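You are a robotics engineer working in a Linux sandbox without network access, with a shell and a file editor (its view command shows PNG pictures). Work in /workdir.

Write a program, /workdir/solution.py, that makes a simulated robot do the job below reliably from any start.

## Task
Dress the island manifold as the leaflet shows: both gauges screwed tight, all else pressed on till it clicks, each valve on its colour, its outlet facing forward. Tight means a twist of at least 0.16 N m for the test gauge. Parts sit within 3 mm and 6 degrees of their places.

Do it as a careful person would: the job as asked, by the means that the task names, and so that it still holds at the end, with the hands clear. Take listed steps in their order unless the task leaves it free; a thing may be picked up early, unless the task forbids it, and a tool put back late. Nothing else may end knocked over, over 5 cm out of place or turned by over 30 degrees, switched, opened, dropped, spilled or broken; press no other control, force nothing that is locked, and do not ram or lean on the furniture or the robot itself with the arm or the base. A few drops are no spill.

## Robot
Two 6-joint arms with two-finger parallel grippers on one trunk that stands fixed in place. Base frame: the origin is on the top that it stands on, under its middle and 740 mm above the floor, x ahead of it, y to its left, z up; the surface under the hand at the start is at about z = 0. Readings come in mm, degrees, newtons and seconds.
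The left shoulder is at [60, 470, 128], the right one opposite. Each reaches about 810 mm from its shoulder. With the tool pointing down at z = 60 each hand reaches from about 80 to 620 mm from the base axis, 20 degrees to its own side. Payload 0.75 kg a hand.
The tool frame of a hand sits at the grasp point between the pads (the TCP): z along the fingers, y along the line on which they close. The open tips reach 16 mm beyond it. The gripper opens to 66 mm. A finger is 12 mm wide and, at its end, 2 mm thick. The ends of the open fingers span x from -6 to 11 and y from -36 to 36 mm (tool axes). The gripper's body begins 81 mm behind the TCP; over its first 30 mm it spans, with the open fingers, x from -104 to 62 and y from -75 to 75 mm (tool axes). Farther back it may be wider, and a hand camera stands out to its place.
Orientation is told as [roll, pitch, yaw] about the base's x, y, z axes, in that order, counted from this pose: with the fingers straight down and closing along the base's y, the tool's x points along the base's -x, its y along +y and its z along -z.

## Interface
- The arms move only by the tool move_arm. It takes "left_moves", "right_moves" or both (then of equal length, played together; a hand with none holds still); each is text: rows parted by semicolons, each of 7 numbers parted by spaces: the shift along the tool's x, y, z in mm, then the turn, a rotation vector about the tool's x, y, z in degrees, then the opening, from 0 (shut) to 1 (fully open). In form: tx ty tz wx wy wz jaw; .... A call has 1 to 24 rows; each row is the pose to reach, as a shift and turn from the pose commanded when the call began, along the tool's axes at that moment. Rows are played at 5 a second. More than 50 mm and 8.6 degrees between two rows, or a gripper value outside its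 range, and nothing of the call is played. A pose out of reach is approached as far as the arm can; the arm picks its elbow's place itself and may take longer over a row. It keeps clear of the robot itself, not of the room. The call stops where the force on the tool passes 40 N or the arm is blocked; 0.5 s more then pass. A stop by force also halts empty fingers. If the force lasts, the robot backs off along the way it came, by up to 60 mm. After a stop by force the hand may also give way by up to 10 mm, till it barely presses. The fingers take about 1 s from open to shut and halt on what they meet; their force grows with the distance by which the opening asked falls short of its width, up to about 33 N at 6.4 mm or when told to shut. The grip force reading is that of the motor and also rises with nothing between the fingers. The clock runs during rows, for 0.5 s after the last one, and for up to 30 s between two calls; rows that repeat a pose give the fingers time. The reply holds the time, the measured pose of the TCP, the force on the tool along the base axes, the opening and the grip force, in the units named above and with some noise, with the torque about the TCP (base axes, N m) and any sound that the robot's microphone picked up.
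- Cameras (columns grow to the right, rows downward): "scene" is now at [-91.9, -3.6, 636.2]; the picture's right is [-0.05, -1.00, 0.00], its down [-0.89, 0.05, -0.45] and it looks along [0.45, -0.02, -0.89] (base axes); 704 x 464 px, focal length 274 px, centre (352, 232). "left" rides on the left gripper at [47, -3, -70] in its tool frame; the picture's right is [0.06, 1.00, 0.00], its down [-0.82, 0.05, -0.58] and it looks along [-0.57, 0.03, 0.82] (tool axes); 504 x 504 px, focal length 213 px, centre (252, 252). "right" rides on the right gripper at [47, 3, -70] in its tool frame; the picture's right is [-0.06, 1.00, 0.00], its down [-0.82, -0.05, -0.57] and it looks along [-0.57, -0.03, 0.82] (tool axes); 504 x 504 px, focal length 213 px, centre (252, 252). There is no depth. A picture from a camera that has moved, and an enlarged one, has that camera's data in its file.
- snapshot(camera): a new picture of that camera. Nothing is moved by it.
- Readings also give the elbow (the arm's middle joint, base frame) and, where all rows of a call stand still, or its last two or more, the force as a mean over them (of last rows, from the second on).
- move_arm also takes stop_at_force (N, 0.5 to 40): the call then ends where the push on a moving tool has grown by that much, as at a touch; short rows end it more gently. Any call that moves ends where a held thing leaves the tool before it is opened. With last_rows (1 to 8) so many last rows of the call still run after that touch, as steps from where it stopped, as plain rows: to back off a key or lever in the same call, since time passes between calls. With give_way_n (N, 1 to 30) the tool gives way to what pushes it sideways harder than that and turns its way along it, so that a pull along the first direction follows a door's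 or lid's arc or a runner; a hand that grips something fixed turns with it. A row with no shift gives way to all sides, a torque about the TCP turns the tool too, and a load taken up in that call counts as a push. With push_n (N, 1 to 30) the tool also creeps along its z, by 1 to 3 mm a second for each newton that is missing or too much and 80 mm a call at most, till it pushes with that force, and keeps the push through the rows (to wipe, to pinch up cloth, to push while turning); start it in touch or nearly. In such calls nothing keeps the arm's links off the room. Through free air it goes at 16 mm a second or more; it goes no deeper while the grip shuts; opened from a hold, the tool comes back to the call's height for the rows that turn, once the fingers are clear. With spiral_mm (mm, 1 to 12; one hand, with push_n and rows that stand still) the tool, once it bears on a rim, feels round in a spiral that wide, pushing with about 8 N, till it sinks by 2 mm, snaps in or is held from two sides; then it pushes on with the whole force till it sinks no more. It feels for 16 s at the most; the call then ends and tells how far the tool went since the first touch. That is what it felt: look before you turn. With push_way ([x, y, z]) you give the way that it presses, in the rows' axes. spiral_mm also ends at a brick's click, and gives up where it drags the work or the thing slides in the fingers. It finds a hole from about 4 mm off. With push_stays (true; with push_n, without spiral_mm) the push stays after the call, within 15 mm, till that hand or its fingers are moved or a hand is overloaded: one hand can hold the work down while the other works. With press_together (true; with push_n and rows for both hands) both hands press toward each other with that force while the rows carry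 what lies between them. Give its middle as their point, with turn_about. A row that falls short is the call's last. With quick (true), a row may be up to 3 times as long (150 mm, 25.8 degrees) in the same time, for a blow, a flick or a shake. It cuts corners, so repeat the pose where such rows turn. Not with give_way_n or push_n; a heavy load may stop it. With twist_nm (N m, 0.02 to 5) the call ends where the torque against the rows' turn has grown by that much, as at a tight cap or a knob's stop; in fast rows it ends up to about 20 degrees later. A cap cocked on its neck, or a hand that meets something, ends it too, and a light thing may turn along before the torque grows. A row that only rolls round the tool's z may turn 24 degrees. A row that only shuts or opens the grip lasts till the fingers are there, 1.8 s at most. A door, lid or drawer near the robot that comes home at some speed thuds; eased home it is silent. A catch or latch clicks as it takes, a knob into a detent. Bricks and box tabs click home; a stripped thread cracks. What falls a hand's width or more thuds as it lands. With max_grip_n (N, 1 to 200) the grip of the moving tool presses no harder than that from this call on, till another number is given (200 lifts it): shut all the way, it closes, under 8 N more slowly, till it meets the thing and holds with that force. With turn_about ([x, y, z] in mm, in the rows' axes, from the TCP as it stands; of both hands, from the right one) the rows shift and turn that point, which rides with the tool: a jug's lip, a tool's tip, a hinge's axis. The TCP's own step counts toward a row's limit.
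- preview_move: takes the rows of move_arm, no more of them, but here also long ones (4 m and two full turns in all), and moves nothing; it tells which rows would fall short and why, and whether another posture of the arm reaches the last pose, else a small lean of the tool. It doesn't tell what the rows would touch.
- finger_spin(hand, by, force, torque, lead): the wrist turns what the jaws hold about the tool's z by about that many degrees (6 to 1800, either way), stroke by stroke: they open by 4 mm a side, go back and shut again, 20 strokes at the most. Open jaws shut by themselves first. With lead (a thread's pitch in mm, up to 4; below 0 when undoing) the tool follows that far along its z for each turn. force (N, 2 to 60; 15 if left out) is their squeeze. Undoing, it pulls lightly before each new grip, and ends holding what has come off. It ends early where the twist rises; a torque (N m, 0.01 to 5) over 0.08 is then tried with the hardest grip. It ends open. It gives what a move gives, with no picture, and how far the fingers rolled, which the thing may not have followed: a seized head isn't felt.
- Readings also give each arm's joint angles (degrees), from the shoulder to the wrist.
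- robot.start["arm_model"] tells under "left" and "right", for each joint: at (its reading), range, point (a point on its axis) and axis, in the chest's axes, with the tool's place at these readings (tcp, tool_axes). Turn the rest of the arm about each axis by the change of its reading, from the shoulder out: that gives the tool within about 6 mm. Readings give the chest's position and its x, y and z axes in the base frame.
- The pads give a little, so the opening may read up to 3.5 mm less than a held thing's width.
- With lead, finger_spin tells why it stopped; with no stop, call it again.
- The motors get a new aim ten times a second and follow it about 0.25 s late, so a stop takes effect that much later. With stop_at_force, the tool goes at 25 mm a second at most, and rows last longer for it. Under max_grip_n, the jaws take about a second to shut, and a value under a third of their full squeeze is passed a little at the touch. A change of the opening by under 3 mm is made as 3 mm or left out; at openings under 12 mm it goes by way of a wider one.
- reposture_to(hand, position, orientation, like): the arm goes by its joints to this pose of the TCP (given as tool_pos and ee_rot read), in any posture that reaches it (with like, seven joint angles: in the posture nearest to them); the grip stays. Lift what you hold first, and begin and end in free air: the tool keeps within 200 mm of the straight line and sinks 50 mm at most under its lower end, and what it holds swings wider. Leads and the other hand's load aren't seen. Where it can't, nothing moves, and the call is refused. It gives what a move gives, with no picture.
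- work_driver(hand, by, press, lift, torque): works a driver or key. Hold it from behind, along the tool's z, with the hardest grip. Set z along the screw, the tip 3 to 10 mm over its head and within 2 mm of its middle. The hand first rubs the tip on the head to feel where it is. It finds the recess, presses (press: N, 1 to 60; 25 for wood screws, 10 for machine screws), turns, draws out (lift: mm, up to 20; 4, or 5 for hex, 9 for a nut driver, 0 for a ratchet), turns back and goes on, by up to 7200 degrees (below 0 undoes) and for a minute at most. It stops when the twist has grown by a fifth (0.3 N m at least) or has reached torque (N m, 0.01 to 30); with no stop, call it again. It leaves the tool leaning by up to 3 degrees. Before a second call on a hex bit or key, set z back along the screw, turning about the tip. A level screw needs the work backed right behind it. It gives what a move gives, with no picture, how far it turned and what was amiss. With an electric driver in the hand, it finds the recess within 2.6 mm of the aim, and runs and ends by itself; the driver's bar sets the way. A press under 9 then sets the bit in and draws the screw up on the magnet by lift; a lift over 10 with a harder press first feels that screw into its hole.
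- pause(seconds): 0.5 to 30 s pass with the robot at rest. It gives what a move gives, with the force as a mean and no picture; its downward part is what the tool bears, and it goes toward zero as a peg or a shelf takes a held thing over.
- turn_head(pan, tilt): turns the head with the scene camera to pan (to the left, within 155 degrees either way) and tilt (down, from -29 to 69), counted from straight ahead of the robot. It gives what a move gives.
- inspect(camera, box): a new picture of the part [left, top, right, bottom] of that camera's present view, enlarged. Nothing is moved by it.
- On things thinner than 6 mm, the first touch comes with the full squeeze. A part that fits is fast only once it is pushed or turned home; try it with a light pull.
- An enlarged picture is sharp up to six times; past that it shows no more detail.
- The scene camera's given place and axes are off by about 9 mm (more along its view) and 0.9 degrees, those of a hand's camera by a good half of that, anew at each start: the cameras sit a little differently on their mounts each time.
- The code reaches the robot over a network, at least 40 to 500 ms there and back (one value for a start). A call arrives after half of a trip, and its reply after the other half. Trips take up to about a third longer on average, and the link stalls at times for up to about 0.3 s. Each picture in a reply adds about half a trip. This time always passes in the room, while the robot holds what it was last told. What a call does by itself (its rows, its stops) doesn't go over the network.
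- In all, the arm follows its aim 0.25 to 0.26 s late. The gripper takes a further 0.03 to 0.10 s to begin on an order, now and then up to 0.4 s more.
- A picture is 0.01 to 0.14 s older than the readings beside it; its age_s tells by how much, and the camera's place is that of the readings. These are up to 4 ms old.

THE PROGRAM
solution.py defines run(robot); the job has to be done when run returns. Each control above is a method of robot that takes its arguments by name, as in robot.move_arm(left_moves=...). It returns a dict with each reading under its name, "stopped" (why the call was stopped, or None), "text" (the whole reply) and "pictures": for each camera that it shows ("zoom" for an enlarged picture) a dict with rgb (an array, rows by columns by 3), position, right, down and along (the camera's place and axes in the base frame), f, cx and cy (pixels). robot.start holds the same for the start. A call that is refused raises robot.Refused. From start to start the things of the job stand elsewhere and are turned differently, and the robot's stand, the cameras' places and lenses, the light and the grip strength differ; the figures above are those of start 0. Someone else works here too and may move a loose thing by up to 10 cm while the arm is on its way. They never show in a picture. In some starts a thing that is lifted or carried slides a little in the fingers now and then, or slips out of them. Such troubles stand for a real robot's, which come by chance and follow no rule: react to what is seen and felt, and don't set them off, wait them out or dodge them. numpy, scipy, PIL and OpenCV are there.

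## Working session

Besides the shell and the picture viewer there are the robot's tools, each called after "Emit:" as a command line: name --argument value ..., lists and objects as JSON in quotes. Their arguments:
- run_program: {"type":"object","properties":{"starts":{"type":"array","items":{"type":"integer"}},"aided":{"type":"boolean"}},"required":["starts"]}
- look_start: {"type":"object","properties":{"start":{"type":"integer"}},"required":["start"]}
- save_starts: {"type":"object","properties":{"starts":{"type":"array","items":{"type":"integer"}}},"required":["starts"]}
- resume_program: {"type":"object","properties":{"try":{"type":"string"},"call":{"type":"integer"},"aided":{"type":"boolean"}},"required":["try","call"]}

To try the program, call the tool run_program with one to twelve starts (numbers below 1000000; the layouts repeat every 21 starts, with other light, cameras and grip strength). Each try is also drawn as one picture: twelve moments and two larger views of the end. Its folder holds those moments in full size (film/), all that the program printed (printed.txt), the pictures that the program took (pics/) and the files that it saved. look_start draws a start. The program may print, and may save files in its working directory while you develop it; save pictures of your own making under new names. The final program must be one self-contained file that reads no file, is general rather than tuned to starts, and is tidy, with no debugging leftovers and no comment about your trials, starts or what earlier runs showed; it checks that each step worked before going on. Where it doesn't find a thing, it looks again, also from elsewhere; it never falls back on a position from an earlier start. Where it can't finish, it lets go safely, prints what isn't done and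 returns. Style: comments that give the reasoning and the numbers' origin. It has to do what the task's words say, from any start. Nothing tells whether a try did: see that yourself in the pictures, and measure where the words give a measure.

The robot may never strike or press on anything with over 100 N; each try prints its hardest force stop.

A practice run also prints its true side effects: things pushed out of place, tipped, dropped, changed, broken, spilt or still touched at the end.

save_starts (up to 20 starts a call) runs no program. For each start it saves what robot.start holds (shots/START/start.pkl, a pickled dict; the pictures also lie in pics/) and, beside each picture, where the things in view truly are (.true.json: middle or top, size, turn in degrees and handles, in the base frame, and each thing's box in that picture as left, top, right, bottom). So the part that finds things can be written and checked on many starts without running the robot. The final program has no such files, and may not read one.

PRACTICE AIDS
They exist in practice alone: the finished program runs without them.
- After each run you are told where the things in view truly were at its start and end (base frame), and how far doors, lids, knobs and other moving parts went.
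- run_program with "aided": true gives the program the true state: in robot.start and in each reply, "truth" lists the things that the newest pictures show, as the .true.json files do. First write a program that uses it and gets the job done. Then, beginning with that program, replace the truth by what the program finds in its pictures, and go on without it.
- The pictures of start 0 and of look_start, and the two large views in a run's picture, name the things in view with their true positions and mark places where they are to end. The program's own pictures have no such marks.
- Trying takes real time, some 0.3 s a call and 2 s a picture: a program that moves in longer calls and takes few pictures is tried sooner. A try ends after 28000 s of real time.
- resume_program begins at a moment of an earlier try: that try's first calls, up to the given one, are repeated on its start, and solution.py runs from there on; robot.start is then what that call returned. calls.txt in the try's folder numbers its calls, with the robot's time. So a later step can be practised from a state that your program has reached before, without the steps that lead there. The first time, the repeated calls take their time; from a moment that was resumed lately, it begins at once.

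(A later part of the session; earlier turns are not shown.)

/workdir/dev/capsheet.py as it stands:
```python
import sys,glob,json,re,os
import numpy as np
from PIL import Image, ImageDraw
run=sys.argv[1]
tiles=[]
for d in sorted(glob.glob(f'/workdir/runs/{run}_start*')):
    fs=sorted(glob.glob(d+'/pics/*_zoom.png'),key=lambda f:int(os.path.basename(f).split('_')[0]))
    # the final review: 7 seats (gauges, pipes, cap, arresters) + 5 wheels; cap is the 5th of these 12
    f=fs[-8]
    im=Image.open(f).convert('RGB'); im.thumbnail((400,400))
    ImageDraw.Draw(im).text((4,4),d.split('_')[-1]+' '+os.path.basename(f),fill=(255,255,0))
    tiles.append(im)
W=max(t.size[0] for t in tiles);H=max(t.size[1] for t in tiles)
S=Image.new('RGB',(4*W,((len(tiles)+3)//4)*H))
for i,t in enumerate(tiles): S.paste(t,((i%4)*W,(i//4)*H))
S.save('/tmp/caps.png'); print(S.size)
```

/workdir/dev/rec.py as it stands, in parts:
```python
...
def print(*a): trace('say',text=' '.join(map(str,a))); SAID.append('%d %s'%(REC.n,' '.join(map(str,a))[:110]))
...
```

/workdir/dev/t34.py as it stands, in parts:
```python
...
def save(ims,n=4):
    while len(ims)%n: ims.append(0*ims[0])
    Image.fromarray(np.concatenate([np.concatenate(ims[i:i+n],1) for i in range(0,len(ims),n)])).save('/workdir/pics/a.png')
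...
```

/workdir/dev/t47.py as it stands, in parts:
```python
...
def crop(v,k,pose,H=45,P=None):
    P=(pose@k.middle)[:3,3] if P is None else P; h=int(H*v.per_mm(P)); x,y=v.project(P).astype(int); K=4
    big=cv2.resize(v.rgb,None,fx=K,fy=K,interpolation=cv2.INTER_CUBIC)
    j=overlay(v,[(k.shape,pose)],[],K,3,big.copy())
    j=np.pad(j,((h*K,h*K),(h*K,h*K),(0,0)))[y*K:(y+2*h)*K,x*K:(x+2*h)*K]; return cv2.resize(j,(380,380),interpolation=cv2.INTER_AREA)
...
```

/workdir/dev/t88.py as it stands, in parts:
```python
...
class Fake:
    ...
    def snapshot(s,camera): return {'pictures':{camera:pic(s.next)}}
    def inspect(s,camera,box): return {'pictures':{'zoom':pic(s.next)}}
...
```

Emit:
run_program --starts '[113,114,115,116,117,118,119,120,121,122,123,124]'

```text
start 113: the program ran to its end; ended at 1621 s after 932 calls; force stops 0; side effects: none; picture: runs/046_start113/film.png
truly, at the start (base frame, mm): red banded valve middle [311.0, 238.0, 12.0], turned -123.0 degrees; red handwheel middle [115.0, -155.0, 10.0], turned 24.0 degrees; yellow banded valve middle [177.0, 200.0, 12.0], turned -149.0 degrees; red handwheel middle [443.0, -30.0, 10.0], turned -1.0 degrees; blue banded valve middle [238.0, 410.0, 12.0], turned 124.0 degrees; blue handwheel middle [461.0, -420.0, 10.0], turned 34.0 degrees; green banded valve middle [492.0, 431.0, 12.0], turned 77.0 degrees; blue handwheel middle [205.0, -514.0, 10.0], turned 90.0 degrees; white banded valve middle [454.0, 112.0, 12.0], turned -156.0 degrees; blue handwheel middle [276.0, -276.0, 10.0], turned 132.0 degrees; test gauge middle [355.0, -328.0, 25.0], turned -89.0 degrees; water hammer arrester middle [446.0, 217.0, 13.0], turned 69.0 degrees; red supply pipe middle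 [355.0, 375.0, 61.0], turned -117.0 degrees; test gauge middle [128.0, -236.0, 25.0], turned 178.0 degrees; water hammer arrester middle [448.0, -193.0, 13.0], turned -68.0 degrees; blue supply pipe middle [329.0, 325.0, 61.0], turned -117.0 degrees
truly, at the end (base frame, mm): red banded valve middle [355.0, -25.0, 98.0], turned -91.0 degrees; red handwheel middle [362.0, -25.0, 128.0], turned -112.0 degrees; yellow banded valve middle [355.0, -85.0, 98.0], turned -90.0 degrees; red handwheel middle [362.0, -85.0, 128.0], turned -75.0 degrees; blue banded valve middle [271.0, -25.0, 98.0], turned -91.0 degrees; blue handwheel middle [278.0, -25.0, 128.0], turned 5.0 degrees; green banded valve middle [271.0, -85.0, 98.0], turned -91.0 degrees; blue handwheel middle [278.0, -145.0, 128.0], turned -67.0 degrees; white banded valve middle [271.0, -145.0, 98.0], turned -89.0 degrees; blue handwheel middle [278.0, -85.0, 128.0], turned -124.0 degrees; test gauge middle [278.0, 100.0, 91.0], turned -133.0 degrees; water hammer arrester middle [278.0, 35.0, 113.0], turned 133.0 degrees; red supply pipe middle [362.0, 160.0, 121.0], turned 79.0 degrees; test gauge middle [362.0, 100.0, 91.0], turned -8.0 degrees; water hammer arrester middle [362.0, 35.0, 113.0], turned -76.0 degrees; blue supply pipe middle [278.0, 160.0, 121.0], turned 78.0 degrees
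The manifold is dressed.

start 114: the program ran to its end; ended at 1638 s after 1017 calls; force stops 3, the hardest at 43 N; side effects: none; picture: runs/046_start114/film.png
truly, at the start (base frame, mm): red banded valve middle [370.0, 243.0, 12.0], turned 175.0 degrees; red handwheel middle [238.0, -362.0, 10.0], turned -110.0 degrees; yellow banded valve middle [297.0, 459.0, 12.0], turned -66.0 degrees; red handwheel middle [435.0, -193.0, 10.0], turned -143.0 degrees; blue banded valve middle [265.0, 375.0, 12.0], turned 62.0 degrees; blue handwheel middle [115.0, -229.0, 10.0], turned -39.0 degrees; green banded valve middle [120.0, 170.0, 12.0], turned -154.0 degrees; blue handwheel middle [346.0, -449.0, 10.0], turned -8.0 degrees; white banded valve middle [442.0, 81.0, 12.0], turned 108.0 degrees; blue handwheel middle [125.0, -40.0, 10.0], turned -159.0 degrees; test gauge middle [532.0, -375.0, 25.0], turned -91.0 degrees; water hammer arrester middle [164.0, 310.0, 13.0], turned 98.0 degrees; red supply pipe middle [405.0, 391.0, 61.0], turned -54.0 degrees; test gauge middle [301.0, -260.0, 25.0], turned 158.0 degrees; water hammer arrester middle [459.0, -288.0, 13.0], turned 168.0 degrees; blue supply pipe middle [438.0, 346.0, 61.0], turned -54.0 degrees
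truly, at the end (base frame, mm): red banded valve middle [355.0, -25.0, 98.0], turned -90.0 degrees; red handwheel middle [362.0, -25.0, 128.0], turned 54.0 degrees; yellow banded valve middle [355.0, -85.0, 98.0], turned -89.0 degrees; red handwheel middle [362.0, -85.0, 128.0], turned 15.0 degrees; blue banded valve middle [271.0, -25.0, 98.0], turned -90.0 degrees; blue handwheel middle [278.0, -85.0, 128.0], turned 37.0 degrees; green banded valve middle [271.0, -85.0, 98.0], turned -92.0 degrees; blue handwheel middle [278.0, -26.0, 128.0], turned 127.0 degrees; white banded valve middle [271.0, -145.0, 98.0], turned -89.0 degrees; blue handwheel middle [278.0, -145.0, 128.0], turned -143.0 degrees; test gauge middle [362.0, 100.0, 91.0], turned 137.0 degrees; water hammer arrester middle [278.0, 35.0, 113.0], turned -74.0 degrees; red supply pipe middle [362.0, 160.0, 121.0], turned -62.0 degrees; test gauge middle [278.0, 100.0, 91.0], turned 15.0 degrees; water hammer arrester middle [362.0, 35.0, 113.0], turned -73.0 degrees; blue supply pipe middle [278.0, 160.0, 121.0], turned 163.0 degrees
The manifold is dressed.

start 115: the program ran to its end; ended at 1570 s after 942 calls; force stops 0; side effects: none; picture: runs/046_start115/film.png
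truly, at the start (base frame, mm): red banded valve middle [500.0, 213.0, 12.0], turned 66.0 degrees; red handwheel middle [82.0, -211.0, 10.0], turned -90.0 degrees; yellow banded valve middle [129.0, 234.0, 12.0], turned -165.0 degrees; red handwheel middle [199.0, -261.0, 10.0], turned -28.0 degrees; blue banded valve middle [247.0, 446.0, 12.0], turned 176.0 degrees; blue handwheel middle [9.0, -112.0, 10.0], turned 106.0 degrees; green banded valve middle [144.0, 23.0, 12.0], turned 106.0 degrees; blue handwheel middle [366.0, -330.0, 10.0], turned 154.0 degrees; white banded valve middle [325.0, 350.0, 12.0], turned -158.0 degrees; blue handwheel middle [142.0, -193.0, 10.0], turned 152.0 degrees; test gauge middle [284.0, -421.0, 25.0], turned 0.0 degrees; water hammer arrester middle [258.0, 180.0, 13.0], turned 173.0 degrees; red supply pipe middle [386.0, 266.0, 61.0], turned -121.0 degrees; test gauge middle [292.0, -275.0, 25.0], turned -149.0 degrees; water hammer arrester middle [248.0, -554.0, 13.0], turned -29.0 degrees; blue supply pipe middle [357.0, 217.0, 61.0], turned -121.0 degrees
truly, at the end (base frame, mm): red banded valve middle [305.0, -75.0, 98.0], turned -89.0 degrees; red handwheel middle [312.0, -75.0, 128.0], turned 59.0 degrees; yellow banded valve middle [305.0, -135.0, 98.0], turned -91.0 degrees; red handwheel middle [312.0, -135.0, 128.0], turned 2.0 degrees; blue banded valve middle [221.0, -75.0, 98.0], turned -91.0 degrees; blue handwheel middle [228.0, -195.0, 128.0], turned 180.0 degrees; green banded valve middle [221.0, -135.0, 98.0], turned -89.0 degrees; blue handwheel middle [228.0, -75.0, 128.0], turned -65.0 degrees; white banded valve middle [221.0, -195.0, 98.0], turned -87.0 degrees; blue handwheel middle [228.0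, -135.0, 128.0], turned -59.0 degrees; test gauge middle [228.0, 50.0, 91.0], turned -172.0 degrees; water hammer arrester middle [228.0, -15.0, 113.0], turned 177.0 degrees; red supply pipe middle [312.0, 110.0, 121.0], turned 114.0 degrees; test gauge middle [312.0, 50.0, 91.0], turned 137.0 degrees; water hammer arrester middle [312.0, -15.0, 113.0], turned -83.0 degrees; blue supply pipe middle [228.0, 110.0, 121.0], turned 90.0 degrees
The manifold is dressed.

start 116: the program ran to its end; ended at 1606 s after 947 calls; force stops 0; side effects: none; picture: runs/046_start116/film.png
truly, at the start (base frame, mm): red banded valve middle [283.0, 582.0, 12.0], turned 131.0 degrees; red handwheel middle [371.0, -273.0, 10.0], turned 80.0 degrees; yellow banded valve middle [419.0, 346.0, 12.0], turned 55.0 degrees; red handwheel middle [150.0, 74.0, 10.0], turned 136.0 degrees; blue banded valve middle [86.0, 167.0, 12.0], turned -37.0 degrees; blue handwheel middle [408.0, -199.0, 10.0], turned 58.0 degrees; green banded valve middle [424.0, 427.0, 12.0], turned 86.0 degrees; blue handwheel middle [526.0, -216.0, 10.0], turned 43.0 degrees; white banded valve middle [453.0, 177.0, 12.0], turned 24.0 degrees; blue handwheel middle [222.0, -176.0, 10.0], turned -31.0 degrees; test gauge middle [385.0, -457.0, 25.0], turned 178.0 degrees; water hammer arrester middle [435.0, 220.0, 47.0], turned 34.0 degrees; red supply pipe middle [306.0, 401.0, 61.0], turned -69.0 degrees; test gauge middle [84.0, -98.0, 25.0], turned 125.0 degrees; water hammer arrester middle [278.0, -355.0, 13.0], turned -159.0 degrees; blue supply pipe middle [326.0, 349.0, 61.0], turned -69.0 degrees
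truly, at the end (base frame, mm): red banded valve middle [355.0, 25.0, 98.0], turned -87.0 degrees; red handwheel middle [362.0, -35.0, 128.0], turned -18.0 degrees; yellow banded valve middle [355.0, -35.0, 98.0], turned -90.0 degrees; red handwheel middle [362.0, 25.0, 128.0], turned 49.0 degrees; blue banded valve middle [271.0, 25.0, 98.0], turned -91.0 degrees; blue handwheel middle [278.0, 25.0, 128.0], turned 5.0 degrees; green banded valve middle [271.0, -35.0, 98.0], turned -90.0 degrees; blue handwheel middle [278.0, -35.0, 128.0], turned -11.0 degrees; white banded valve middle [271.0, -95.0, 98.0], turned -90.0 degrees; blue handwheel middle [278.0, -95.0, 128.0], turned -174.0 degrees; test gauge middle [278.0, 150.0, 91.0], turned 126.0 degrees; water hammer arrester middle [362.0, 85.0, 113.0], turned 47.0 degrees; red supply pipe middle [362.0, 210.0, 121.0], turned -121.0 degrees; test gauge middle [362.0, 150.0, 91.0], turned 31.0 degrees; water hammer arrester middle [278.0, 85.0, 113.0], turned -135.0 degrees; blue supply pipe middle [278.0, 210.0, 121.0], turned -151.0 degrees
The manifold is dressed.

start 117: the program ran to its end; ended at 1717 s after 1033 calls; force stops 0; side effects: none; picture: runs/046_start117/film.png
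truly, at the start (base frame, mm): red banded valve middle [502.0, 466.0, 12.0], turned -91.0 degrees; red handwheel middle [452.0, -115.0, 10.0], turned -44.0 degrees; yellow banded valve middle [434.0, -36.0, 12.0], turned 120.0 degrees; red handwheel middle [208.0, 137.0, 10.0], turned -3.0 degrees; blue banded valve middle [255.0, 432.0, 12.0], turned 164.0 degrees; blue handwheel middle [224.0, -332.0, 10.0], turned -110.0 degrees; green banded valve middle [513.0, 335.0, 12.0], turned -33.0 degrees; blue handwheel middle [118.0, -328.0, 10.0], turned 53.0 degrees; white banded valve middle [259.0, 281.0, 12.0], turned -154.0 degrees; blue handwheel middle [403.0, -331.0, 10.0], turned -108.0 degrees; test gauge middle [528.0, -345.0, 25.0], turned 158.0 degrees; water hammer arrester middle [52.0, 225.0, 13.0], turned 71.0 degrees; red supply pipe middle [385.0, 394.0, 61.0], turned -82.0 degrees; test gauge middle [397.0, -219.0, 25.0], turned 108.0 degrees; water hammer arrester middle [312.0, -251.0, 13.0], turned 63.0 degrees; blue supply pipe middle [392.0, 338.0, 61.0], turned -82.0 degrees
truly, at the end (base frame, mm): red banded valve middle [355.0, -25.0, 98.0], turned -90.0 degrees; red handwheel middle [362.0, -85.0, 128.0], turned 133.0 degrees; yellow banded valve middle [355.0, -85.0, 98.0], turned -91.0 degrees; red handwheel middle [362.0, -25.0, 128.0], turned -28.0 degrees; blue banded valve middle [271.0, -25.0, 98.0], turned -90.0 degrees; blue handwheel middle [278.0, -85.0, 128.0], turned -6.0 degrees; green banded valve middle [271.0, -85.0, 98.0], turned -92.0 degrees; blue handwheel middle [278.0, -145.0, 128.0], turned -89.0 degrees; white banded valve middle [271.0, -145.0, 98.0], turned -89.0 degrees; blue handwheel middle [278.0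, -25.0, 128.0], turned 4.0 degrees; test gauge middle [278.0, 100.0, 91.0], turned 84.0 degrees; water hammer arrester middle [362.0, 35.0, 113.0], turned -150.0 degrees; red supply pipe middle [362.0, 160.0, 121.0], turned -127.0 degrees; test gauge middle [362.0, 100.0, 91.0], turned -20.0 degrees; water hammer arrester middle [278.0, 35.0, 113.0], turned -180.0 degrees; blue supply pipe middle [278.0, 160.0, 121.0], turned -81.0 degrees
back yellow valve: the yellow valve has slid in the fingers
The manifold is dressed.

start 118: the program ran to its end; ended at 1553 s after 919 calls; force stops 0; side effects: none; picture: runs/046_start118/film.png
truly, at the start (base frame, mm): red banded valve middle [590.0, 307.0, 12.0], turned -117.0 degrees; red handwheel middle [78.0, -186.0, 10.0], turned 164.0 degrees; yellow banded valve middle [440.0, 154.0, 12.0], turned 106.0 degrees; red handwheel middle [441.0, -93.0, 10.0], turned -69.0 degrees; blue banded valve middle [154.0, 268.0, 12.0], turned -4.0 degrees; blue handwheel middle [234.0, -339.0, 10.0], turned -178.0 degrees; green banded valve middle [136.0, 91.0, 12.0], turned 111.0 degrees; blue handwheel middle [280.0, -434.0, 10.0], turned 3.0 degrees; white banded valve middle [227.0, 534.0, 12.0], turned -21.0 degrees; blue handwheel middle [172.0, -17.0, 10.0], turned -169.0 degrees; test gauge middle [150.0, -169.0, 25.0], turned -16.0 degrees; water hammer arrester middle [498.0, 304.0, 13.0], turned 57.0 degrees; red supply pipe middle [366.0, 296.0, 61.0], turned -112.0 degrees; test gauge middle [296.0, -233.0, 25.0], turned 20.0 degrees; water hammer arrester middle [516.0, -270.0, 13.0], turned -112.0 degrees; blue supply pipe middle [344.0, 244.0, 61.0], turned -112.0 degrees
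truly, at the end (base frame, mm): red banded valve middle [355.0, -25.0, 98.0], turned -89.0 degrees; red handwheel middle [362.0, -25.0, 128.0], turned -113.0 degrees; yellow banded valve middle [354.0, -85.0, 98.0], turned -90.0 degrees; red handwheel middle [361.0, -85.0, 128.0], turned 52.0 degrees; blue banded valve middle [271.0, -25.0, 98.0], turned -90.0 degrees; blue handwheel middle [278.0, -85.0, 128.0], turned -57.0 degrees; green banded valve middle [271.0, -85.0, 98.0], turned -91.0 degrees; blue handwheel middle [278.0, -25.0, 128.0], turned 122.0 degrees; white banded valve middle [271.0, -145.0, 98.0], turned -88.0 degrees; blue handwheel middle [278.0, -145.0, 128.0], turned 10.0 degrees; test gauge middle [362.0, 100.0, 91.0], turned 82.0 degrees; water hammer arrester middle [278.0, 35.0, 113.0], turned 179.0 degrees; red supply pipe middle [362.0, 160.0, 121.0], turned 88.0 degrees; test gauge middle [278.0, 100.0, 91.0], turned -134.0 degrees; water hammer arrester middle [362.0, 35.0, 113.0], turned -86.0 degrees; blue supply pipe middle [278.0, 160.0, 121.0], turned -66.0 degrees
The manifold is dressed.

start 119: the program ran to its end; ended at 1774 s after 1013 calls; force stops 1, the hardest at 40 N; side effects: none; picture: runs/046_start119/film.png
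truly, at the start (base frame, mm): red banded valve middle [331.0, 583.0, 12.0], turned 135.0 degrees; red handwheel middle [125.0, -60.0, 10.0], turned -53.0 degrees; yellow banded valve middle [460.0, 498.0, 12.0], turned -38.0 degrees; red handwheel middle [332.0, -206.0, 10.0], turned -89.0 degrees; blue banded valve middle [235.0, 307.0, 12.0], turned 164.0 degrees; blue handwheel middle [483.0, -463.0, 10.0], turned 46.0 degrees; green banded valve middle [105.0, 215.0, 12.0], turned 100.0 degrees; blue handwheel middle [130.0, -127.0, 10.0], turned 7.0 degrees; white banded valve middle [412.0, 410.0, 12.0], turned 35.0 degrees; blue handwheel middle [164.0, 58.0, 10.0], turned 89.0 degrees; test gauge middle [393.0, -351.0, 25.0], turned -138.0 degrees; water hammer arrester middle [210.0, 526.0, 13.0], turned -164.0 degrees; red supply pipe middle [294.0, 453.0, 61.0], turned -71.0 degrees; test gauge middle [407.0, -260.0, 25.0], turned -53.0 degrees; water hammer arrester middle [281.0, -369.0, 13.0], turned -165.0 degrees; blue supply pipe middle [312.0, 400.0, 61.0], turned -71.0 degrees
truly, at the end (base frame, mm): red banded valve middle [355.0, 25.0, 98.0], turned -90.0 degrees; red handwheel middle [362.0, 25.0, 128.0], turned 13.0 degrees; yellow banded valve middle [355.0, -35.0, 98.0], turned -91.0 degrees; red handwheel middle [362.0, -35.0, 128.0], turned 174.0 degrees; blue banded valve middle [271.0, 25.0, 98.0], turned -90.0 degrees; blue handwheel middle [278.0, -35.0, 128.0], turned -111.0 degrees; green banded valve middle [271.0, -35.0, 98.0], turned -91.0 degrees; blue handwheel middle [278.0, -95.0, 128.0], turned -105.0 degrees; white banded valve middle [271.0, -95.0, 98.0], turned -93.0 degrees; blue handwheel middle [278.0, 25.0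, 128.0], turned 149.0 degrees; test gauge middle [278.0, 150.0, 91.0], turned -81.0 degrees; water hammer arrester middle [278.0, 85.0, 113.0], turned -179.0 degrees; red supply pipe middle [362.0, 210.0, 121.0], turned 79.0 degrees; test gauge middle [362.0, 150.0, 91.0], turned 7.0 degrees; water hammer arrester middle [362.0, 85.0, 113.0], turned 165.0 degrees; blue supply pipe middle [278.0, 210.0, 121.0], turned -160.0 degrees
The manifold is dressed.

start 120: the program ran to its end; ended at 1637 s after 940 calls; force stops 0; side effects: none; picture: runs/046_start120/film.png
truly, at the start (base frame, mm): red banded valve middle [384.0, 462.0, 12.0], turned 133.0 degrees; red handwheel middle [551.0, -348.0, 10.0], turned -178.0 degrees; yellow banded valve middle [201.0, 131.0, 12.0], turned 20.0 degrees; red handwheel middle [168.0, 41.0, 10.0], turned -49.0 degrees; blue banded valve middle [497.0, 335.0, 12.0], turned 88.0 degrees; blue handwheel middle [388.0, -327.0, 10.0], turned 28.0 degrees; green banded valve middle [119.0, 317.0, 12.0], turned 132.0 degrees; blue handwheel middle [288.0, -306.0, 10.0], turned 175.0 degrees; white banded valve middle [308.0, 385.0, 12.0], turned -15.0 degrees; blue handwheel middle [207.0, -214.0, 10.0], turned -119.0 degrees; test gauge middle [424.0, -236.0, 25.0], turned 79.0 degrees; water hammer arrester middle [288.0, 265.0, 13.0], turned 140.0 degrees; red supply pipe middle [394.0, 315.0, 61.0], turned -90.0 degrees; test gauge middle [256.0, -479.0, 25.0], turned 4.0 degrees; water hammer arrester middle [146.0, -336.0, 13.0], turned -23.0 degrees; blue supply pipe middle [394.0, 259.0, 61.0], turned -90.0 degrees
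truly, at the end (base frame, mm): red banded valve middle [355.0, -25.0, 98.0], turned -91.0 degrees; red handwheel middle [362.0, -26.0, 128.0], turned -95.0 degrees; yellow banded valve middle [355.0, -85.0, 98.0], turned -90.0 degrees; red handwheel middle [362.0, -85.0, 128.0], turned 117.0 degrees; blue banded valve middle [270.0, -25.0, 98.0], turned -90.0 degrees; blue handwheel middle [277.0, -26.0, 128.0], turned 118.0 degrees; green banded valve middle [271.0, -85.0, 98.0], turned -89.0 degrees; blue handwheel middle [278.0, -85.0, 128.0], turned -62.0 degrees; white banded valve middle [271.0, -145.0, 98.0], turned -90.0 degrees; blue handwheel middle [278.0, -145.0, 128.0], turned 17.0 degrees; test gauge middle [362.0, 100.0, 91.0], turned -47.0 degrees; water hammer arrester middle [278.0, 35.0, 113.0], turned 152.0 degrees; red supply pipe middle [362.0, 160.0, 121.0], turned -119.0 degrees; test gauge middle [278.0, 100.0, 91.0], turned 35.0 degrees; water hammer arrester middle [362.0, 35.0, 113.0], turned -72.0 degrees; blue supply pipe middle [278.0, 160.0, 121.0], turned 103.0 degrees
front white valve: the left arm was stopped: stopped in row 5 (left hand): the held thing left the tool; the commanded pose is now the measured one
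The manifold is dressed.

start 121: the program ran to its end; ended at 1500 s after 906 calls; force stops 0; side effects: none; picture: runs/046_start121/film.png
truly, at the start (base frame, mm): red banded valve middle [324.0, 262.0, 12.0], turned -91.0 degrees; red handwheel middle [564.0, -499.0, 10.0], turned 98.0 degrees; yellow banded valve middle [211.0, 397.0, 12.0], turned -5.0 degrees; red handwheel middle [156.0, 35.0, 10.0], turned 68.0 degrees; blue banded valve middle [297.0, 190.0, 12.0], turned 24.0 degrees; blue handwheel middle [171.0, -137.0, 10.0], turned -137.0 degrees; green banded valve middle [393.0, 383.0, 12.0], turned 71.0 degrees; blue handwheel middle [233.0, -428.0, 10.0], turned -55.0 degrees; white banded valve middle [32.0, 85.0, 12.0], turned 69.0 degrees; blue handwheel middle [438.0, -196.0, 10.0], turned 9.0 degrees; test gauge middle [412.0, -291.0, 25.0], turned -161.0 degrees; water hammer arrester middle [220.0, 291.0, 13.0], turned 98.0 degrees; red supply pipe middle [434.0, 315.0, 61.0], turned -85.0 degrees; test gauge middle [195.0, -508.0, 25.0], turned 85.0 degrees; water hammer arrester middle [474.0, -384.0, 13.0], turned 50.0 degrees; blue supply pipe middle [439.0, 259.0, 61.0], turned -85.0 degrees
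truly, at the end (base frame, mm): red banded valve middle [355.0, -75.0, 98.0], turned -89.0 degrees; red handwheel middle [362.0, -75.0, 128.0], turned -65.0 degrees; yellow banded valve middle [355.0, -135.0, 98.0], turned -89.0 degrees; red handwheel middle [362.0, -135.0, 128.0], turned -111.0 degrees; blue banded valve middle [271.0, -75.0, 98.0], turned -88.0 degrees; blue handwheel middle [278.0, -75.0, 128.0], turned 50.0 degrees; green banded valve middle [271.0, -135.0, 98.0], turned -92.0 degrees; blue handwheel middle [278.0, -135.0, 128.0], turned 73.0 degrees; white banded valve middle [271.0, -195.0, 98.0], turned -88.0 degrees; blue handwheel middle [278.0, -195.0, 128.0], turned -171.0 degrees; test gauge middle [362.0, 50.0, 91.0], turned -124.0 degrees; water hammer arrester middle [362.0, -15.0, 113.0], turned -76.0 degrees; red supply pipe middle [362.0, 110.0, 121.0], turned -63.0 degrees; test gauge middle [278.0, 50.0, 91.0], turned 179.0 degrees; water hammer arrester middle [278.0, -15.0, 113.0], turned -179.0 degrees; blue supply pipe middle [278.0, 110.0, 121.0], turned 97.0 degrees
The manifold is dressed.

start 122: the program ran to its end; ended at 5805 s after 2467 calls; force stops 0; side effects: none; picture: runs/046_start122/film.png
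truly, at the start (base frame, mm): red banded valve middle [512.0, 302.0, 12.0], turned -142.0 degrees; red handwheel middle [74.0, -266.0, 10.0], turned -17.0 degrees; yellow banded valve middle [225.0, 446.0, 12.0], turned -158.0 degrees; red handwheel middle [207.0, -81.0, 10.0], turned -50.0 degrees; blue banded valve middle [137.0, 157.0, 12.0], turned 122.0 degrees; green banded valve middle [162.0, 335.0, 12.0], turned -163.0 degrees; blue handwheel middle [151.0, -326.0, 10.0], turned 51.0 degrees; white banded valve middle [481.0, 428.0, 12.0], turned 9.0 degrees; blue handwheel middle [285.0, -432.0, 10.0], turned 74.0 degrees; test gauge middle [396.0, -263.0, 25.0], turned -87.0 degrees; water hammer arrester middle [300.0, 337.0, 13.0], turned -99.0 degrees; red supply pipe middle [405.0, 324.0, 61.0], turned -85.0 degrees; test gauge middle [437.0, -159.0, 25.0], turned 176.0 degrees; water hammer arrester middle [266.0, -211.0, 13.0], turned 12.0 degrees; blue supply pipe middle [410.0, 268.0, 61.0], turned -85.0 degrees; brass stop end middle [318.0, -368.0, 16.0], turned -137.0 degrees
truly, at the end (base frame, mm): red banded valve middle [355.0, -25.0, 98.0], turned -90.0 degrees; red handwheel middle [304.0, -54.0, 34.0], turned -111.0 degrees; yellow banded valve middle [355.0, -85.0, 98.0], turned -90.0 degrees; red handwheel middle [362.0, -25.0, 128.0], turned -36.0 degrees; blue banded valve middle [271.0, -25.0, 98.0], turned -90.0 degrees; blue handwheel middle [278.0, -25.0, 128.0], turned -135.0 degrees; green banded valve middle [271.0, -85.0, 98.0], turned -90.0 degrees; blue handwheel middle [278.0, -145.0, 128.0], turned -173.0 degrees; white banded valve middle [271.0, -145.0, 98.0], turned -92.0 degrees; blue handwheel middle [278.0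, -85.0, 128.0], turned -143.0 degrees; test gauge middle [278.0, 100.0, 91.0], turned 153.0 degrees; water hammer arrester middle [362.0, 35.0, 113.0], turned 166.0 degrees; red supply pipe middle [362.0, 160.0, 121.0], turned -77.0 degrees; test gauge middle [362.0, 100.0, 91.0], turned -111.0 degrees; water hammer arrester middle [278.0, 35.0, 113.0], turned 111.0 degrees; blue supply pipe middle [278.0, 160.0, 121.0], turned 144.0 degrees
back cap: the right arm was stopped: stopped in row 5 (right hand): the held thing left the tool; the commanded pose is now the measured one
back red handwheel on the red valve: the red handwheel didn't stay on its seat
back red handwheel on the yellow valve: no hand can take the red handwheel
back red handwheel on the yellow valve: no hand can take the red handwheel
back red handwheel on the yellow valve: no red handwheel is in sight
back red handwheel on the yellow valve: no hand can take the red handwheel
back red handwheel on the yellow valve: no hand can take the red handwheel
back red handwheel on the yellow valve: no red handwheel is in sight
back red handwheel on the yellow valve: no red handwheel is in sight
back red handwheel on the yellow valve: no red handwheel is in sight
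back red handwheel on the yellow valve: no hand can take the red handwheel
back red handwheel on the yellow valve: no hand can take the red handwheel
back red handwheel on the yellow valve: no red handwheel is in sight
back red handwheel on the yellow valve: no hand can take the red handwheel
back red handwheel on the yellow valve: no hand can take the red handwheel
back red handwheel on the yellow valve: no red handwheel is in sight
back red handwheel on the yellow valve: no hand can take the red handwheel
back red handwheel on the yellow valve: no hand can take the red handwheel
back red handwheel on the yellow valve: no red handwheel is in sight
back red handwheel on the yellow valve: no red handwheel is in sight
back red handwheel on the yellow valve: no hand can take the red handwheel
Not done: back red handwheel on the yellow valve

start 123: the program ran to its end; ended at 1698 s after 951 calls; force stops 0; side effects: none; picture: runs/046_start123/film.png
truly, at the start (base frame, mm): red banded valve middle [520.0, 299.0, 12.0], turned -115.0 degrees; red handwheel middle [272.0, -395.0, 10.0], turned -134.0 degrees; yellow banded valve middle [245.0, 250.0, 12.0], turned 116.0 degrees; red handwheel middle [284.0, -279.0, 10.0], turned 26.0 degrees; blue banded valve middle [434.0, 206.0, 12.0], turned 123.0 degrees; blue handwheel middle [107.0, -307.0, 10.0], turned -142.0 degrees; green banded valve middle [162.0, 55.0, 12.0], turned -143.0 degrees; blue handwheel middle [199.0, -519.0, 10.0], turned -81.0 degrees; white banded valve middle [293.0, 450.0, 12.0], turned -44.0 degrees; blue handwheel middle [349.0, -228.0, 10.0], turned 56.0 degrees; test gauge middle [485.0, -343.0, 25.0], turned 4.0 degrees; water hammer arrester middle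 [93.0, 261.0, 13.0], turned 92.0 degrees; red supply pipe middle [405.0, 418.0, 61.0], turned -68.0 degrees; test gauge middle [211.0, -167.0, 25.0], turned -79.0 degrees; water hammer arrester middle [368.0, -360.0, 13.0], turned -129.0 degrees; blue supply pipe middle [426.0, 367.0, 61.0], turned -68.0 degrees
truly, at the end (base frame, mm): red banded valve middle [355.0, -24.0, 98.0], turned -89.0 degrees; red handwheel middle [362.0, -85.0, 128.0], turned -13.0 degrees; yellow banded valve middle [355.0, -85.0, 98.0], turned -90.0 degrees; red handwheel middle [363.0, -24.0, 129.0], turned 161.0 degrees; blue banded valve middle [271.0, -25.0, 98.0], turned -89.0 degrees; blue handwheel middle [278.0, -85.0, 128.0], turned 43.0 degrees; green banded valve middle [271.0, -85.0, 98.0], turned -92.0 degrees; blue handwheel middle [278.0, -145.0, 128.0], turned 115.0 degrees; white banded valve middle [271.0, -145.0, 98.0], turned -90.0 degrees; blue handwheel middle [278.0, -25.0, 128.0], turned 26.0 degrees; test gauge middle [278.0, 100.0, 91.0], turned 63.0 degrees; water hammer arrester middle [278.0, 35.0, 113.0], turned -60.0 degrees; red supply pipe middle [362.0, 160.0, 121.0], turned -127.0 degrees; test gauge middle [362.0, 100.0, 91.0], turned 151.0 degrees; water hammer arrester middle [362.0, 35.0, 113.0], turned -79.0 degrees; blue supply pipe middle [278.0, 160.0, 121.0], turned -88.0 degrees
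The manifold is dressed.

start 124: the program ran to its end; ended at 1648 s after 989 calls; force stops 0; side effects: none; picture: runs/046_start124/film.png
truly, at the start (base frame, mm): red banded valve middle [155.0, 298.0, 12.0], turned 127.0 degrees; red handwheel middle [130.0, 102.0, 10.0], turned -141.0 degrees; yellow banded valve middle [406.0, 296.0, 12.0], turned -38.0 degrees; red handwheel middle [155.0, 27.0, 10.0], turned -144.0 degrees; blue banded valve middle [518.0, 343.0, 12.0], turned -112.0 degrees; blue handwheel middle [443.0, -204.0, 10.0], turned 42.0 degrees; green banded valve middle [394.0, 216.0, 12.0], turned 73.0 degrees; blue handwheel middle [255.0, -175.0, 10.0], turned 117.0 degrees; white banded valve middle [159.0, 189.0, 12.0], turned -50.0 degrees; blue handwheel middle [185.0, -185.0, 10.0], turned 155.0 degrees; test gauge middle [189.0, -275.0, 25.0], turned 2.0 degrees; water hammer arrester middle [232.0, 423.0, 13.0], turned -15.0 degrees; red supply pipe middle [353.0, 449.0, 61.0], turned -91.0 degrees; test gauge middle [164.0, -69.0, 25.0], turned 168.0 degrees; water hammer arrester middle [401.0, -114.0, 13.0], turned -109.0 degrees; blue supply pipe middle [353.0, 393.0, 61.0], turned -91.0 degrees
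truly, at the end (base frame, mm): red banded valve middle [305.0, 25.0, 98.0], turned -91.0 degrees; red handwheel middle [312.0, 25.0, 128.0], turned -125.0 degrees; yellow banded valve middle [305.0, -35.0, 98.0], turned -90.0 degrees; red handwheel middle [312.0, -35.0, 128.0], turned -53.0 degrees; blue banded valve middle [221.0, 25.0, 98.0], turned -91.0 degrees; blue handwheel middle [228.0, 25.0, 128.0], turned 26.0 degrees; green banded valve middle [221.0, -35.0, 98.0], turned -92.0 degrees; blue handwheel middle [228.0, -95.0, 128.0], turned 164.0 degrees; white banded valve middle [221.0, -95.0, 98.0], turned -89.0 degrees; blue handwheel middle [228.0, -35.0, 128.0], turned -130.0 degrees; test gauge middle [228.0, 150.0, 91.0], turned 62.0 degrees; water hammer arrester middle [228.0, 85.0, 113.0], turned 103.0 degrees; red supply pipe middle [312.0, 210.0, 121.0], turned 73.0 degrees; test gauge middle [312.0, 150.0, 91.0], turned 102.0 degrees; water hammer arrester middle [312.0, 85.0, 113.0], turned -70.0 degrees; blue supply pipe middle [228.0, 210.0, 121.0], turned -60.0 degrees
The manifold is dressed.
```

```bash
cd /workdir; cp solution.py final_v2.py; ls runs/046_start122; head -5 runs/046_start122/printed.txt; python3 dev/capsheet.py 046; grep -n "pause" runs/046_start122/calls.txt | head -5
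```

```text
calls.txt
film
film.png
pics
printed.txt
solution.py
back cap: the right arm was stopped: stopped in row 5 (right hand): the held thing left the tool; the commanded pose is now the measured one
back red handwheel on the red valve: the red handwheel didn't stay on its seat
back red handwheel on the yellow valve: no hand can take the red handwheel
back red handwheel on the yellow valve: no hand can take the red handwheel
back red handwheel on the yellow valve: no red handwheel is in sight
(1600, 792)
298:298 696.8 s pause
813:813 1812.4 s pause
922:922 2078.6 s pause
997:997 2265.7 s pause
1080:1080 2483.8 s pause
```

View /workdir/runs/046_start122/film.png

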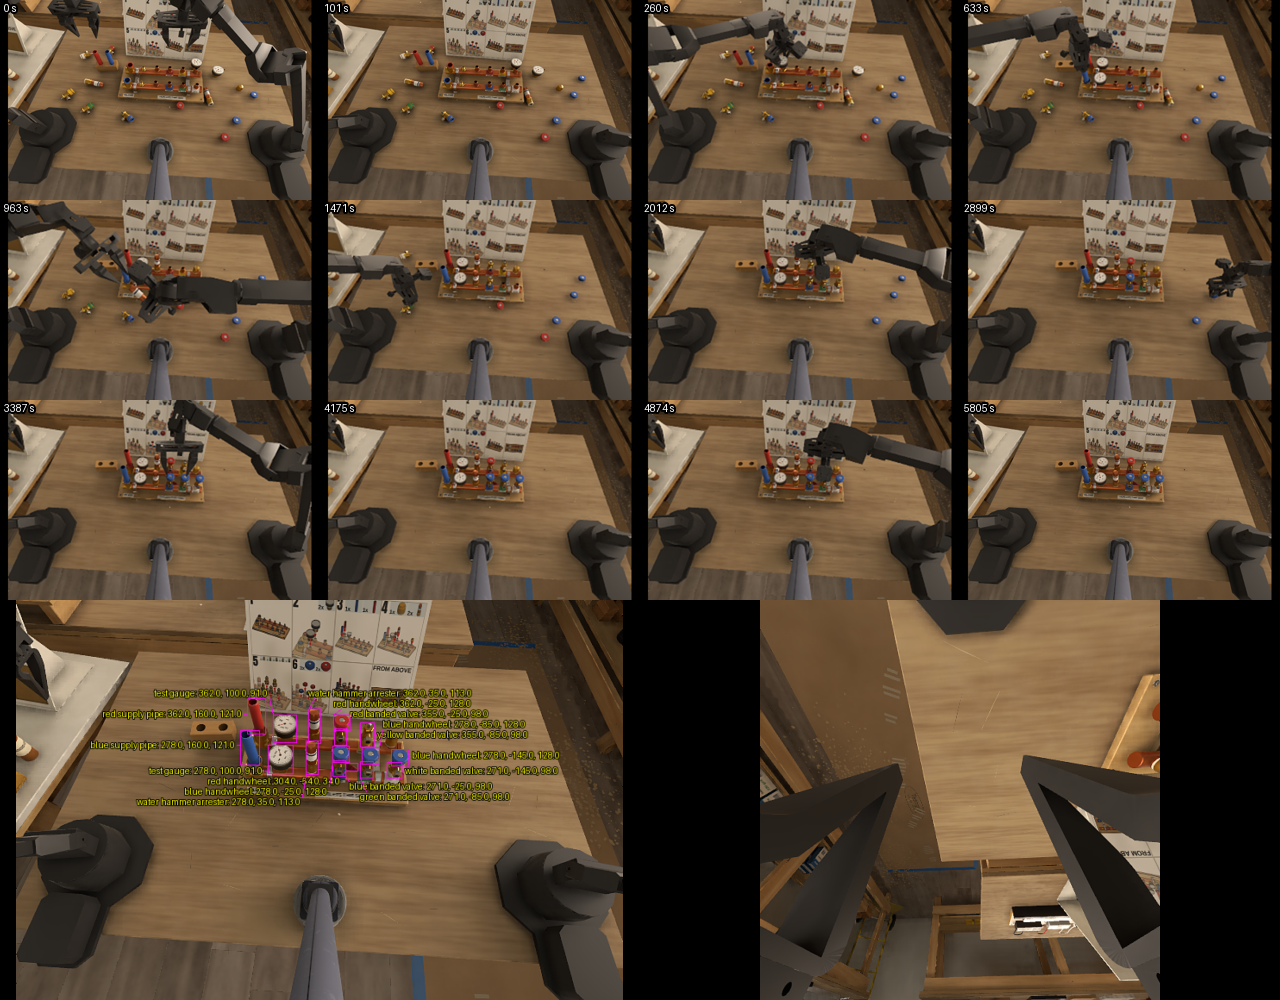

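```bash
cd /workdir; sed -n 765,815p runs/046_start122/calls.txt | awk '{printf "%s:%s:%s ", $1,$2,$4}'; echo; cat dev/capsheet.py; python3 - <<'E'
import glob,re
fs=sorted(glob.glob('/workdir/runs/046_start122/pics/*.png'),key=lambda f:int(re.findall(r'/(\d+)_',f)[-1]))
calls=[l.split() for l in open('/workdir/runs/046_start122/calls.txt')]
pc=[int(c[0]) for c in calls if c[3] in('snapshot','inspect')]
print(len(fs),len(pc))
fs=[f for f in fs if '/000_' not in f]
print(len(fs))
for n,f in zip(pc,fs):
    if 765<=n<=816: print(n,f[-16:])
E
```

```text
765:1708.4:reposture_to 766:1713.5:move_arm 767:1714.0:inspect 768:1716.0:inspect 769:1717.9:inspect 770:1719.9:inspect 771:1721.9:inspect 772:1728.0:move_arm 773:1728.5:snapshot 774:1732.0:move_arm 775:1734.9:move_arm 776:1736.9:move_arm 777:1737.4:snapshot 778:1739.9:move_arm 779:1742.0:move_arm 780:1742.5:snapshot 781:1746.5:move_arm 782:1749.8:move_arm 783:1750.3:snapshot 784:1751.7:inspect 785:1755.2:move_arm 786:1758.1:move_arm 787:1761.0:move_arm 788:1763.8:move_arm 789:1766.7:move_arm 790:1767.2:snapshot 791:1768.8:inspect 792:1772.7:move_arm 793:1775.8:move_arm 794:1778.6:move_arm 795:1781.4:move_arm 796:1783.4:move_arm 797:1785.0:move_arm 798:1785.5:snapshot 799:1787.3:inspect 800:1789.8:move_arm 801:1791.5:move_arm 802:1793.1:move_arm 803:1794.8:move_arm 804:1796.6:move_arm 805:1798.2:move_arm 806:1799.8:move_arm 807:1801.5:move_arm 808:1803.3:move_arm 809:1805.0:move_arm 810:1807.0:move_arm 811:1807.6:snapshot 812:1809.2:inspect 813:1812.4:pause 814:1813.1:snapshot 815:1814.9:reposture_to 
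import sys,glob,json,re,os
import numpy as np
from PIL import Image, ImageDraw
run=sys.argv[1]
tiles=[]
for d in sorted(glob.glob(f'/workdir/runs/{run}_start*')):
    fs=sorted(glob.glob(d+'/pics/*_zoom.png'),key=lambda f:int(os.path.basename(f).split('_')[0]))
    # the final review: 7 seats (gauges, pipes, cap, arresters) + 5 wheels; cap is the 5th of these 12
    f=fs[-8]
    im=Image.open(f).convert('RGB'); im.thumbnail((400,400))
    ImageDraw.Draw(im).text((4,4),d.split('_')[-1]+' '+os.path.basename(f),fill=(255,255,0))
    tiles.append(im)
W=max(t.size[0] for t in tiles);H=max(t.size[1] for t in tiles)
S=Image.new('RGB',(4*W,((len(tiles)+3)//4)*H))
for i,t in enumerate(tiles): S.paste(t,((i%4)*W,(i//4)*H))
S.save('/tmp/caps.png'); print(S.size)
949 946
946
767 ics/826_zoom.png
768 ics/827_zoom.png
769 ics/828_zoom.png
770 ics/829_zoom.png
771 ics/831_zoom.png
773 cs/833_right.png
777 cs/837_right.png
780 cs/840_right.png
783 cs/843_right.png
784 ics/844_zoom.png
790 cs/850_right.png
791 ics/851_zoom.png
798 cs/858_right.png
799 ics/859_zoom.png
811 cs/871_right.png
812 ics/872_zoom.png
814 cs/875_right.png
```

```bash
cd /workdir; python3 - <<'E'
from PIL import Image, ImageDraw
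import numpy as np
d='/workdir/runs/046_start122/pics/'
S=Image.new('RGB',(1600,1200))
for i,n in enumerate(['840_right','843_right','850_right','858_right','871_right']):
    im=Image.open(d+n+'.png').convert('RGB').crop((172,170,332,330)).resize((400,400),Image.BICUBIC); ImageDraw.Draw(im).text((4,4),n,fill=(255,255,0)); S.paste(im,((i%4)*400,(i//4)*400))
for i,n in enumerate(['844_zoom','851_zoom','859_zoom','872_zoom']):
    im=Image.open(d+n+'.png').convert('RGB').crop((232,112,472,352)).resize((400,400),Image.BICUBIC); ImageDraw.Draw(im).text((4,4),n,fill=(255,255,0)); S.paste(im,(i*400,800))
S.paste(Image.open(d+'858_right.png').convert('RGB').resize((400,400)),(400,400))
S.paste(Image.open(d+'871_right.png').convert('RGB').resize((400,400)),(800,400))
S.save('/tmp/a.png')
E
```

```text
(no output)
```

View /tmp/a.png

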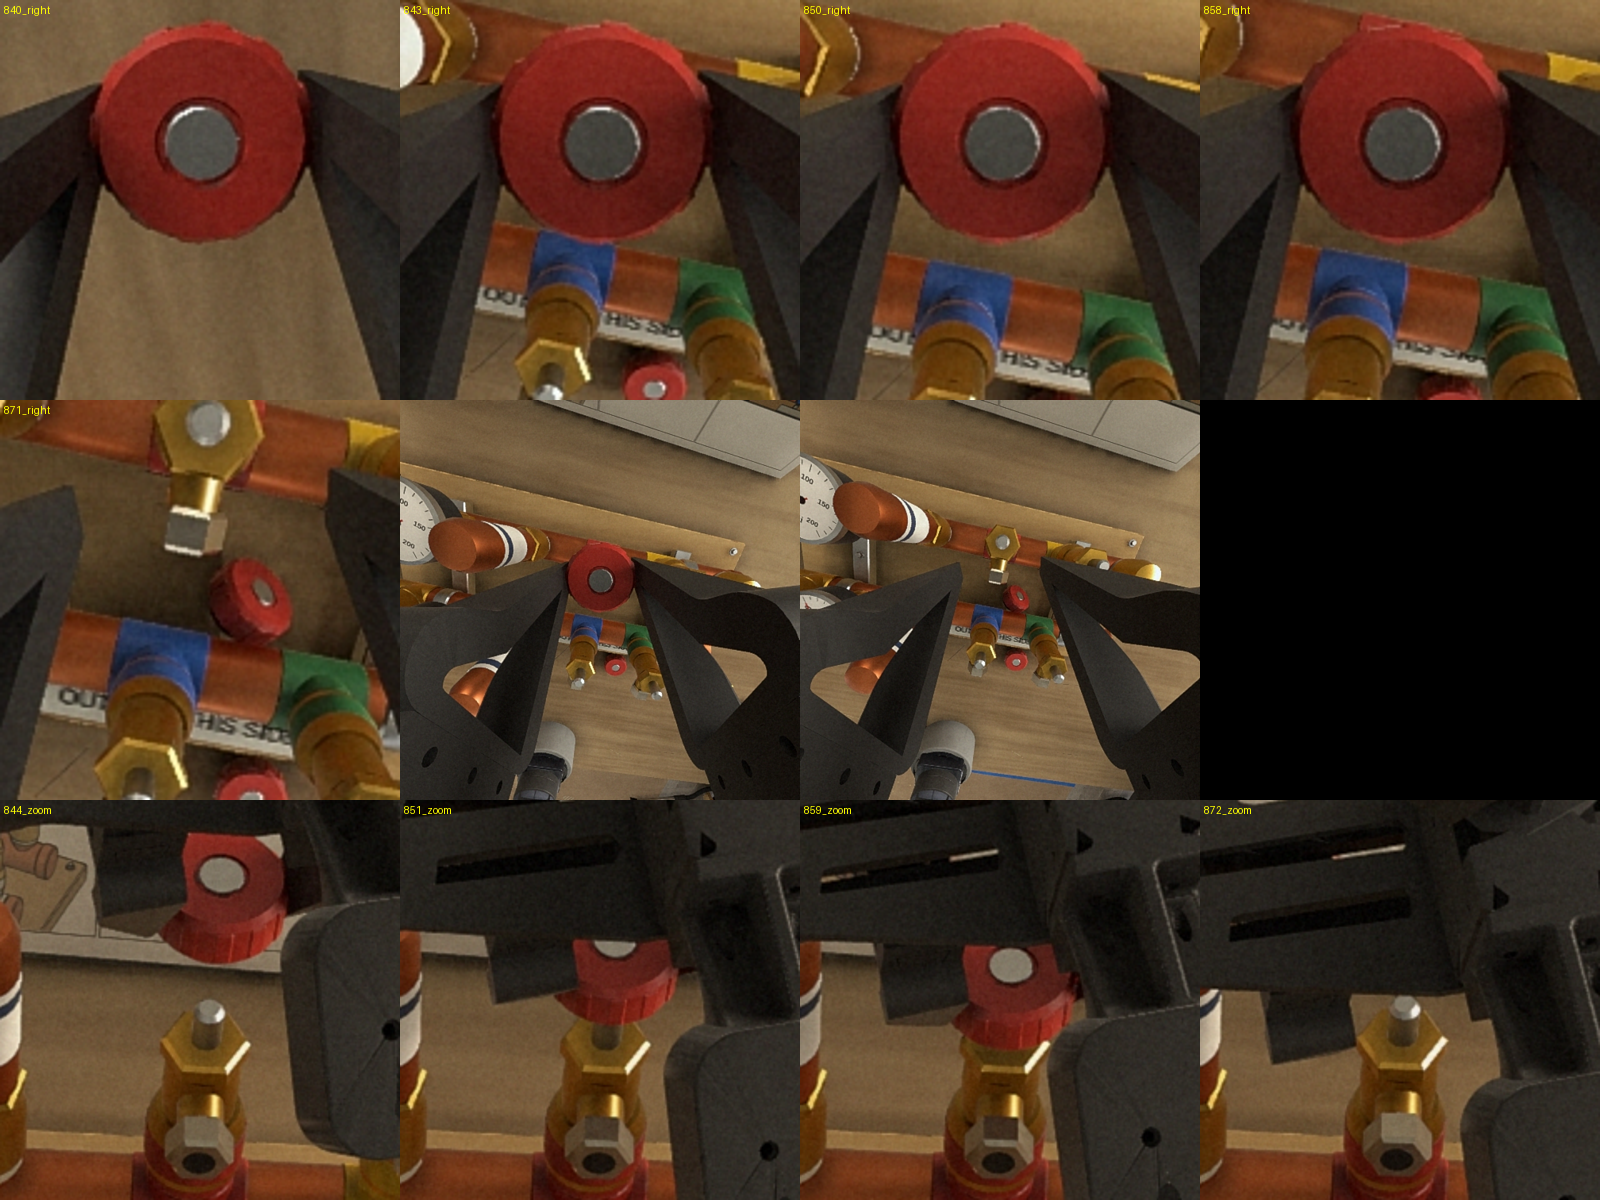

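```bash
cd /workdir; cat runs/046_start122/pics/859_zoom.json; echo; cat > solution.py <<'E'
def run(robot):
    s=robot.start
    print('\n'.join(l for l in s['text'].splitlines() if not l.startswith(('left_','chest','head p','right_elbow'))))
    r=robot.snapshot(camera='right')
    robot.inspect(camera='scene',box=[320,150,420,216])
    print([t for t in r.get('truth',[]) if 'red handwheel' in t['name']])
E
```

```text
{"position": [-90.8, 3.9, 637.1], "right": [0.0553, -0.9985, 0.0], "down": [-0.8872, -0.0491, -0.4589], "along": [0.4582, 0.0254, -0.8885], "f": 1508.1, "cx": 245.8, "cy": 628.8, "age_s": 0.029}
```

Emit:
resume_program --try "046_start122" --call 807 --aided true

```text
start 122: the program ran to its end; ended at 1803 s after 2 calls; force stops 0; side effects: mf wheel red is still touched; picture: runs/047_start122/film.png
truly, at the start (base frame, mm): red banded valve middle [512.0, 302.0, 12.0], turned -142.0 degrees; red handwheel middle [74.0, -266.0, 10.0], turned -17.0 degrees; yellow banded valve middle [225.0, 446.0, 12.0], turned -158.0 degrees; red handwheel middle [207.0, -81.0, 10.0], turned -50.0 degrees; blue banded valve middle [137.0, 157.0, 12.0], turned 122.0 degrees; green banded valve middle [162.0, 335.0, 12.0], turned -163.0 degrees; blue handwheel middle [151.0, -326.0, 10.0], turned 51.0 degrees; white banded valve middle [481.0, 428.0, 12.0], turned 9.0 degrees; blue handwheel middle [285.0, -432.0, 10.0], turned 74.0 degrees; test gauge middle [396.0, -263.0, 25.0], turned -87.0 degrees; water hammer arrester middle [300.0, 337.0, 13.0], turned -99.0 degrees; red supply pipe middle [405.0, 324.0, 61.0], turned -85.0 degrees; test gauge middle [437.0, -159.0, 25.0], turned 176.0 degrees; water hammer arrester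 middle [266.0, -211.0, 13.0], turned 12.0 degrees; blue supply pipe middle [410.0, 268.0, 61.0], turned -85.0 degrees; brass stop end middle [318.0, -368.0, 16.0], turned -137.0 degrees
truly, at the end (base frame, mm): red banded valve middle [355.0, -25.0, 98.0], turned -89.0 degrees; red handwheel middle [351.0, -28.0, 132.0], turned 97.0 degrees; yellow banded valve middle [355.0, -85.0, 98.0], turned -90.0 degrees; red handwheel middle [207.0, -81.0, 10.0], turned -50.0 degrees; blue banded valve middle [271.0, -25.0, 98.0], turned -90.0 degrees; blue handwheel middle [387.0, -495.0, 10.0], turned 75.0 degrees; green banded valve middle [270.0, -85.0, 98.0], turned -90.0 degrees; blue handwheel middle [151.0, -326.0, 10.0], turned 51.0 degrees; white banded valve middle [271.0, -145.0, 98.0], turned -92.0 degrees; blue handwheel middle [285.0, -432.0, 10.0], turned 74.0 degrees; test gauge middle [278.0, 100.0, 91.0], turned 153.0 degrees; water hammer arrester middle [362.0, 35.0, 113.0], turned 166.0 degrees; red supply pipe middle [362.0, 160.0, 121.0], turned -77.0 degrees; test gauge middle [362.0, 100.0, 91.0], turned -111.0 degrees; water hammer arrester middle [278.0, 35.0, 113.0], turned 111.0 degrees; blue supply pipe middle [278.0, 160.0, 121.0], turned 144.0 degrees
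time: 1801.5
right_tool_pos: [354.7, -36.7, 117.9]
right_ee_rot: [2.5, 13.0, -166.1]
right_force: [-2.5, -1.9, 15.1]
right_wrist_torque: [0.29, -0.28, 0.11]
right_finger_gap: 26.3
right_gripper_force: 33.2
right_joint angles: [60.0, 30.0, 0.0, 68.8, -11.5, 74.2, -131.2]
right joints allow a turn about the tool's z of: [300.0, -40.0]
[{'name': 'red handwheel', 'centre': [351.0, -28.0, 132.0], 'size': [34.0, 34.0, 19.0], 'yaw': 97.0, 'tilt': 66, 'foot_top_z': [107.0, 156.0]}, {'name': 'red handwheel', 'centre': [207.0, -81.0, 10.0], 'size': [34.0, 34.0, 19.0], 'yaw': -50.0, 'tilt': 0, 'foot_top_z': [0.0, 19.0]}]
```

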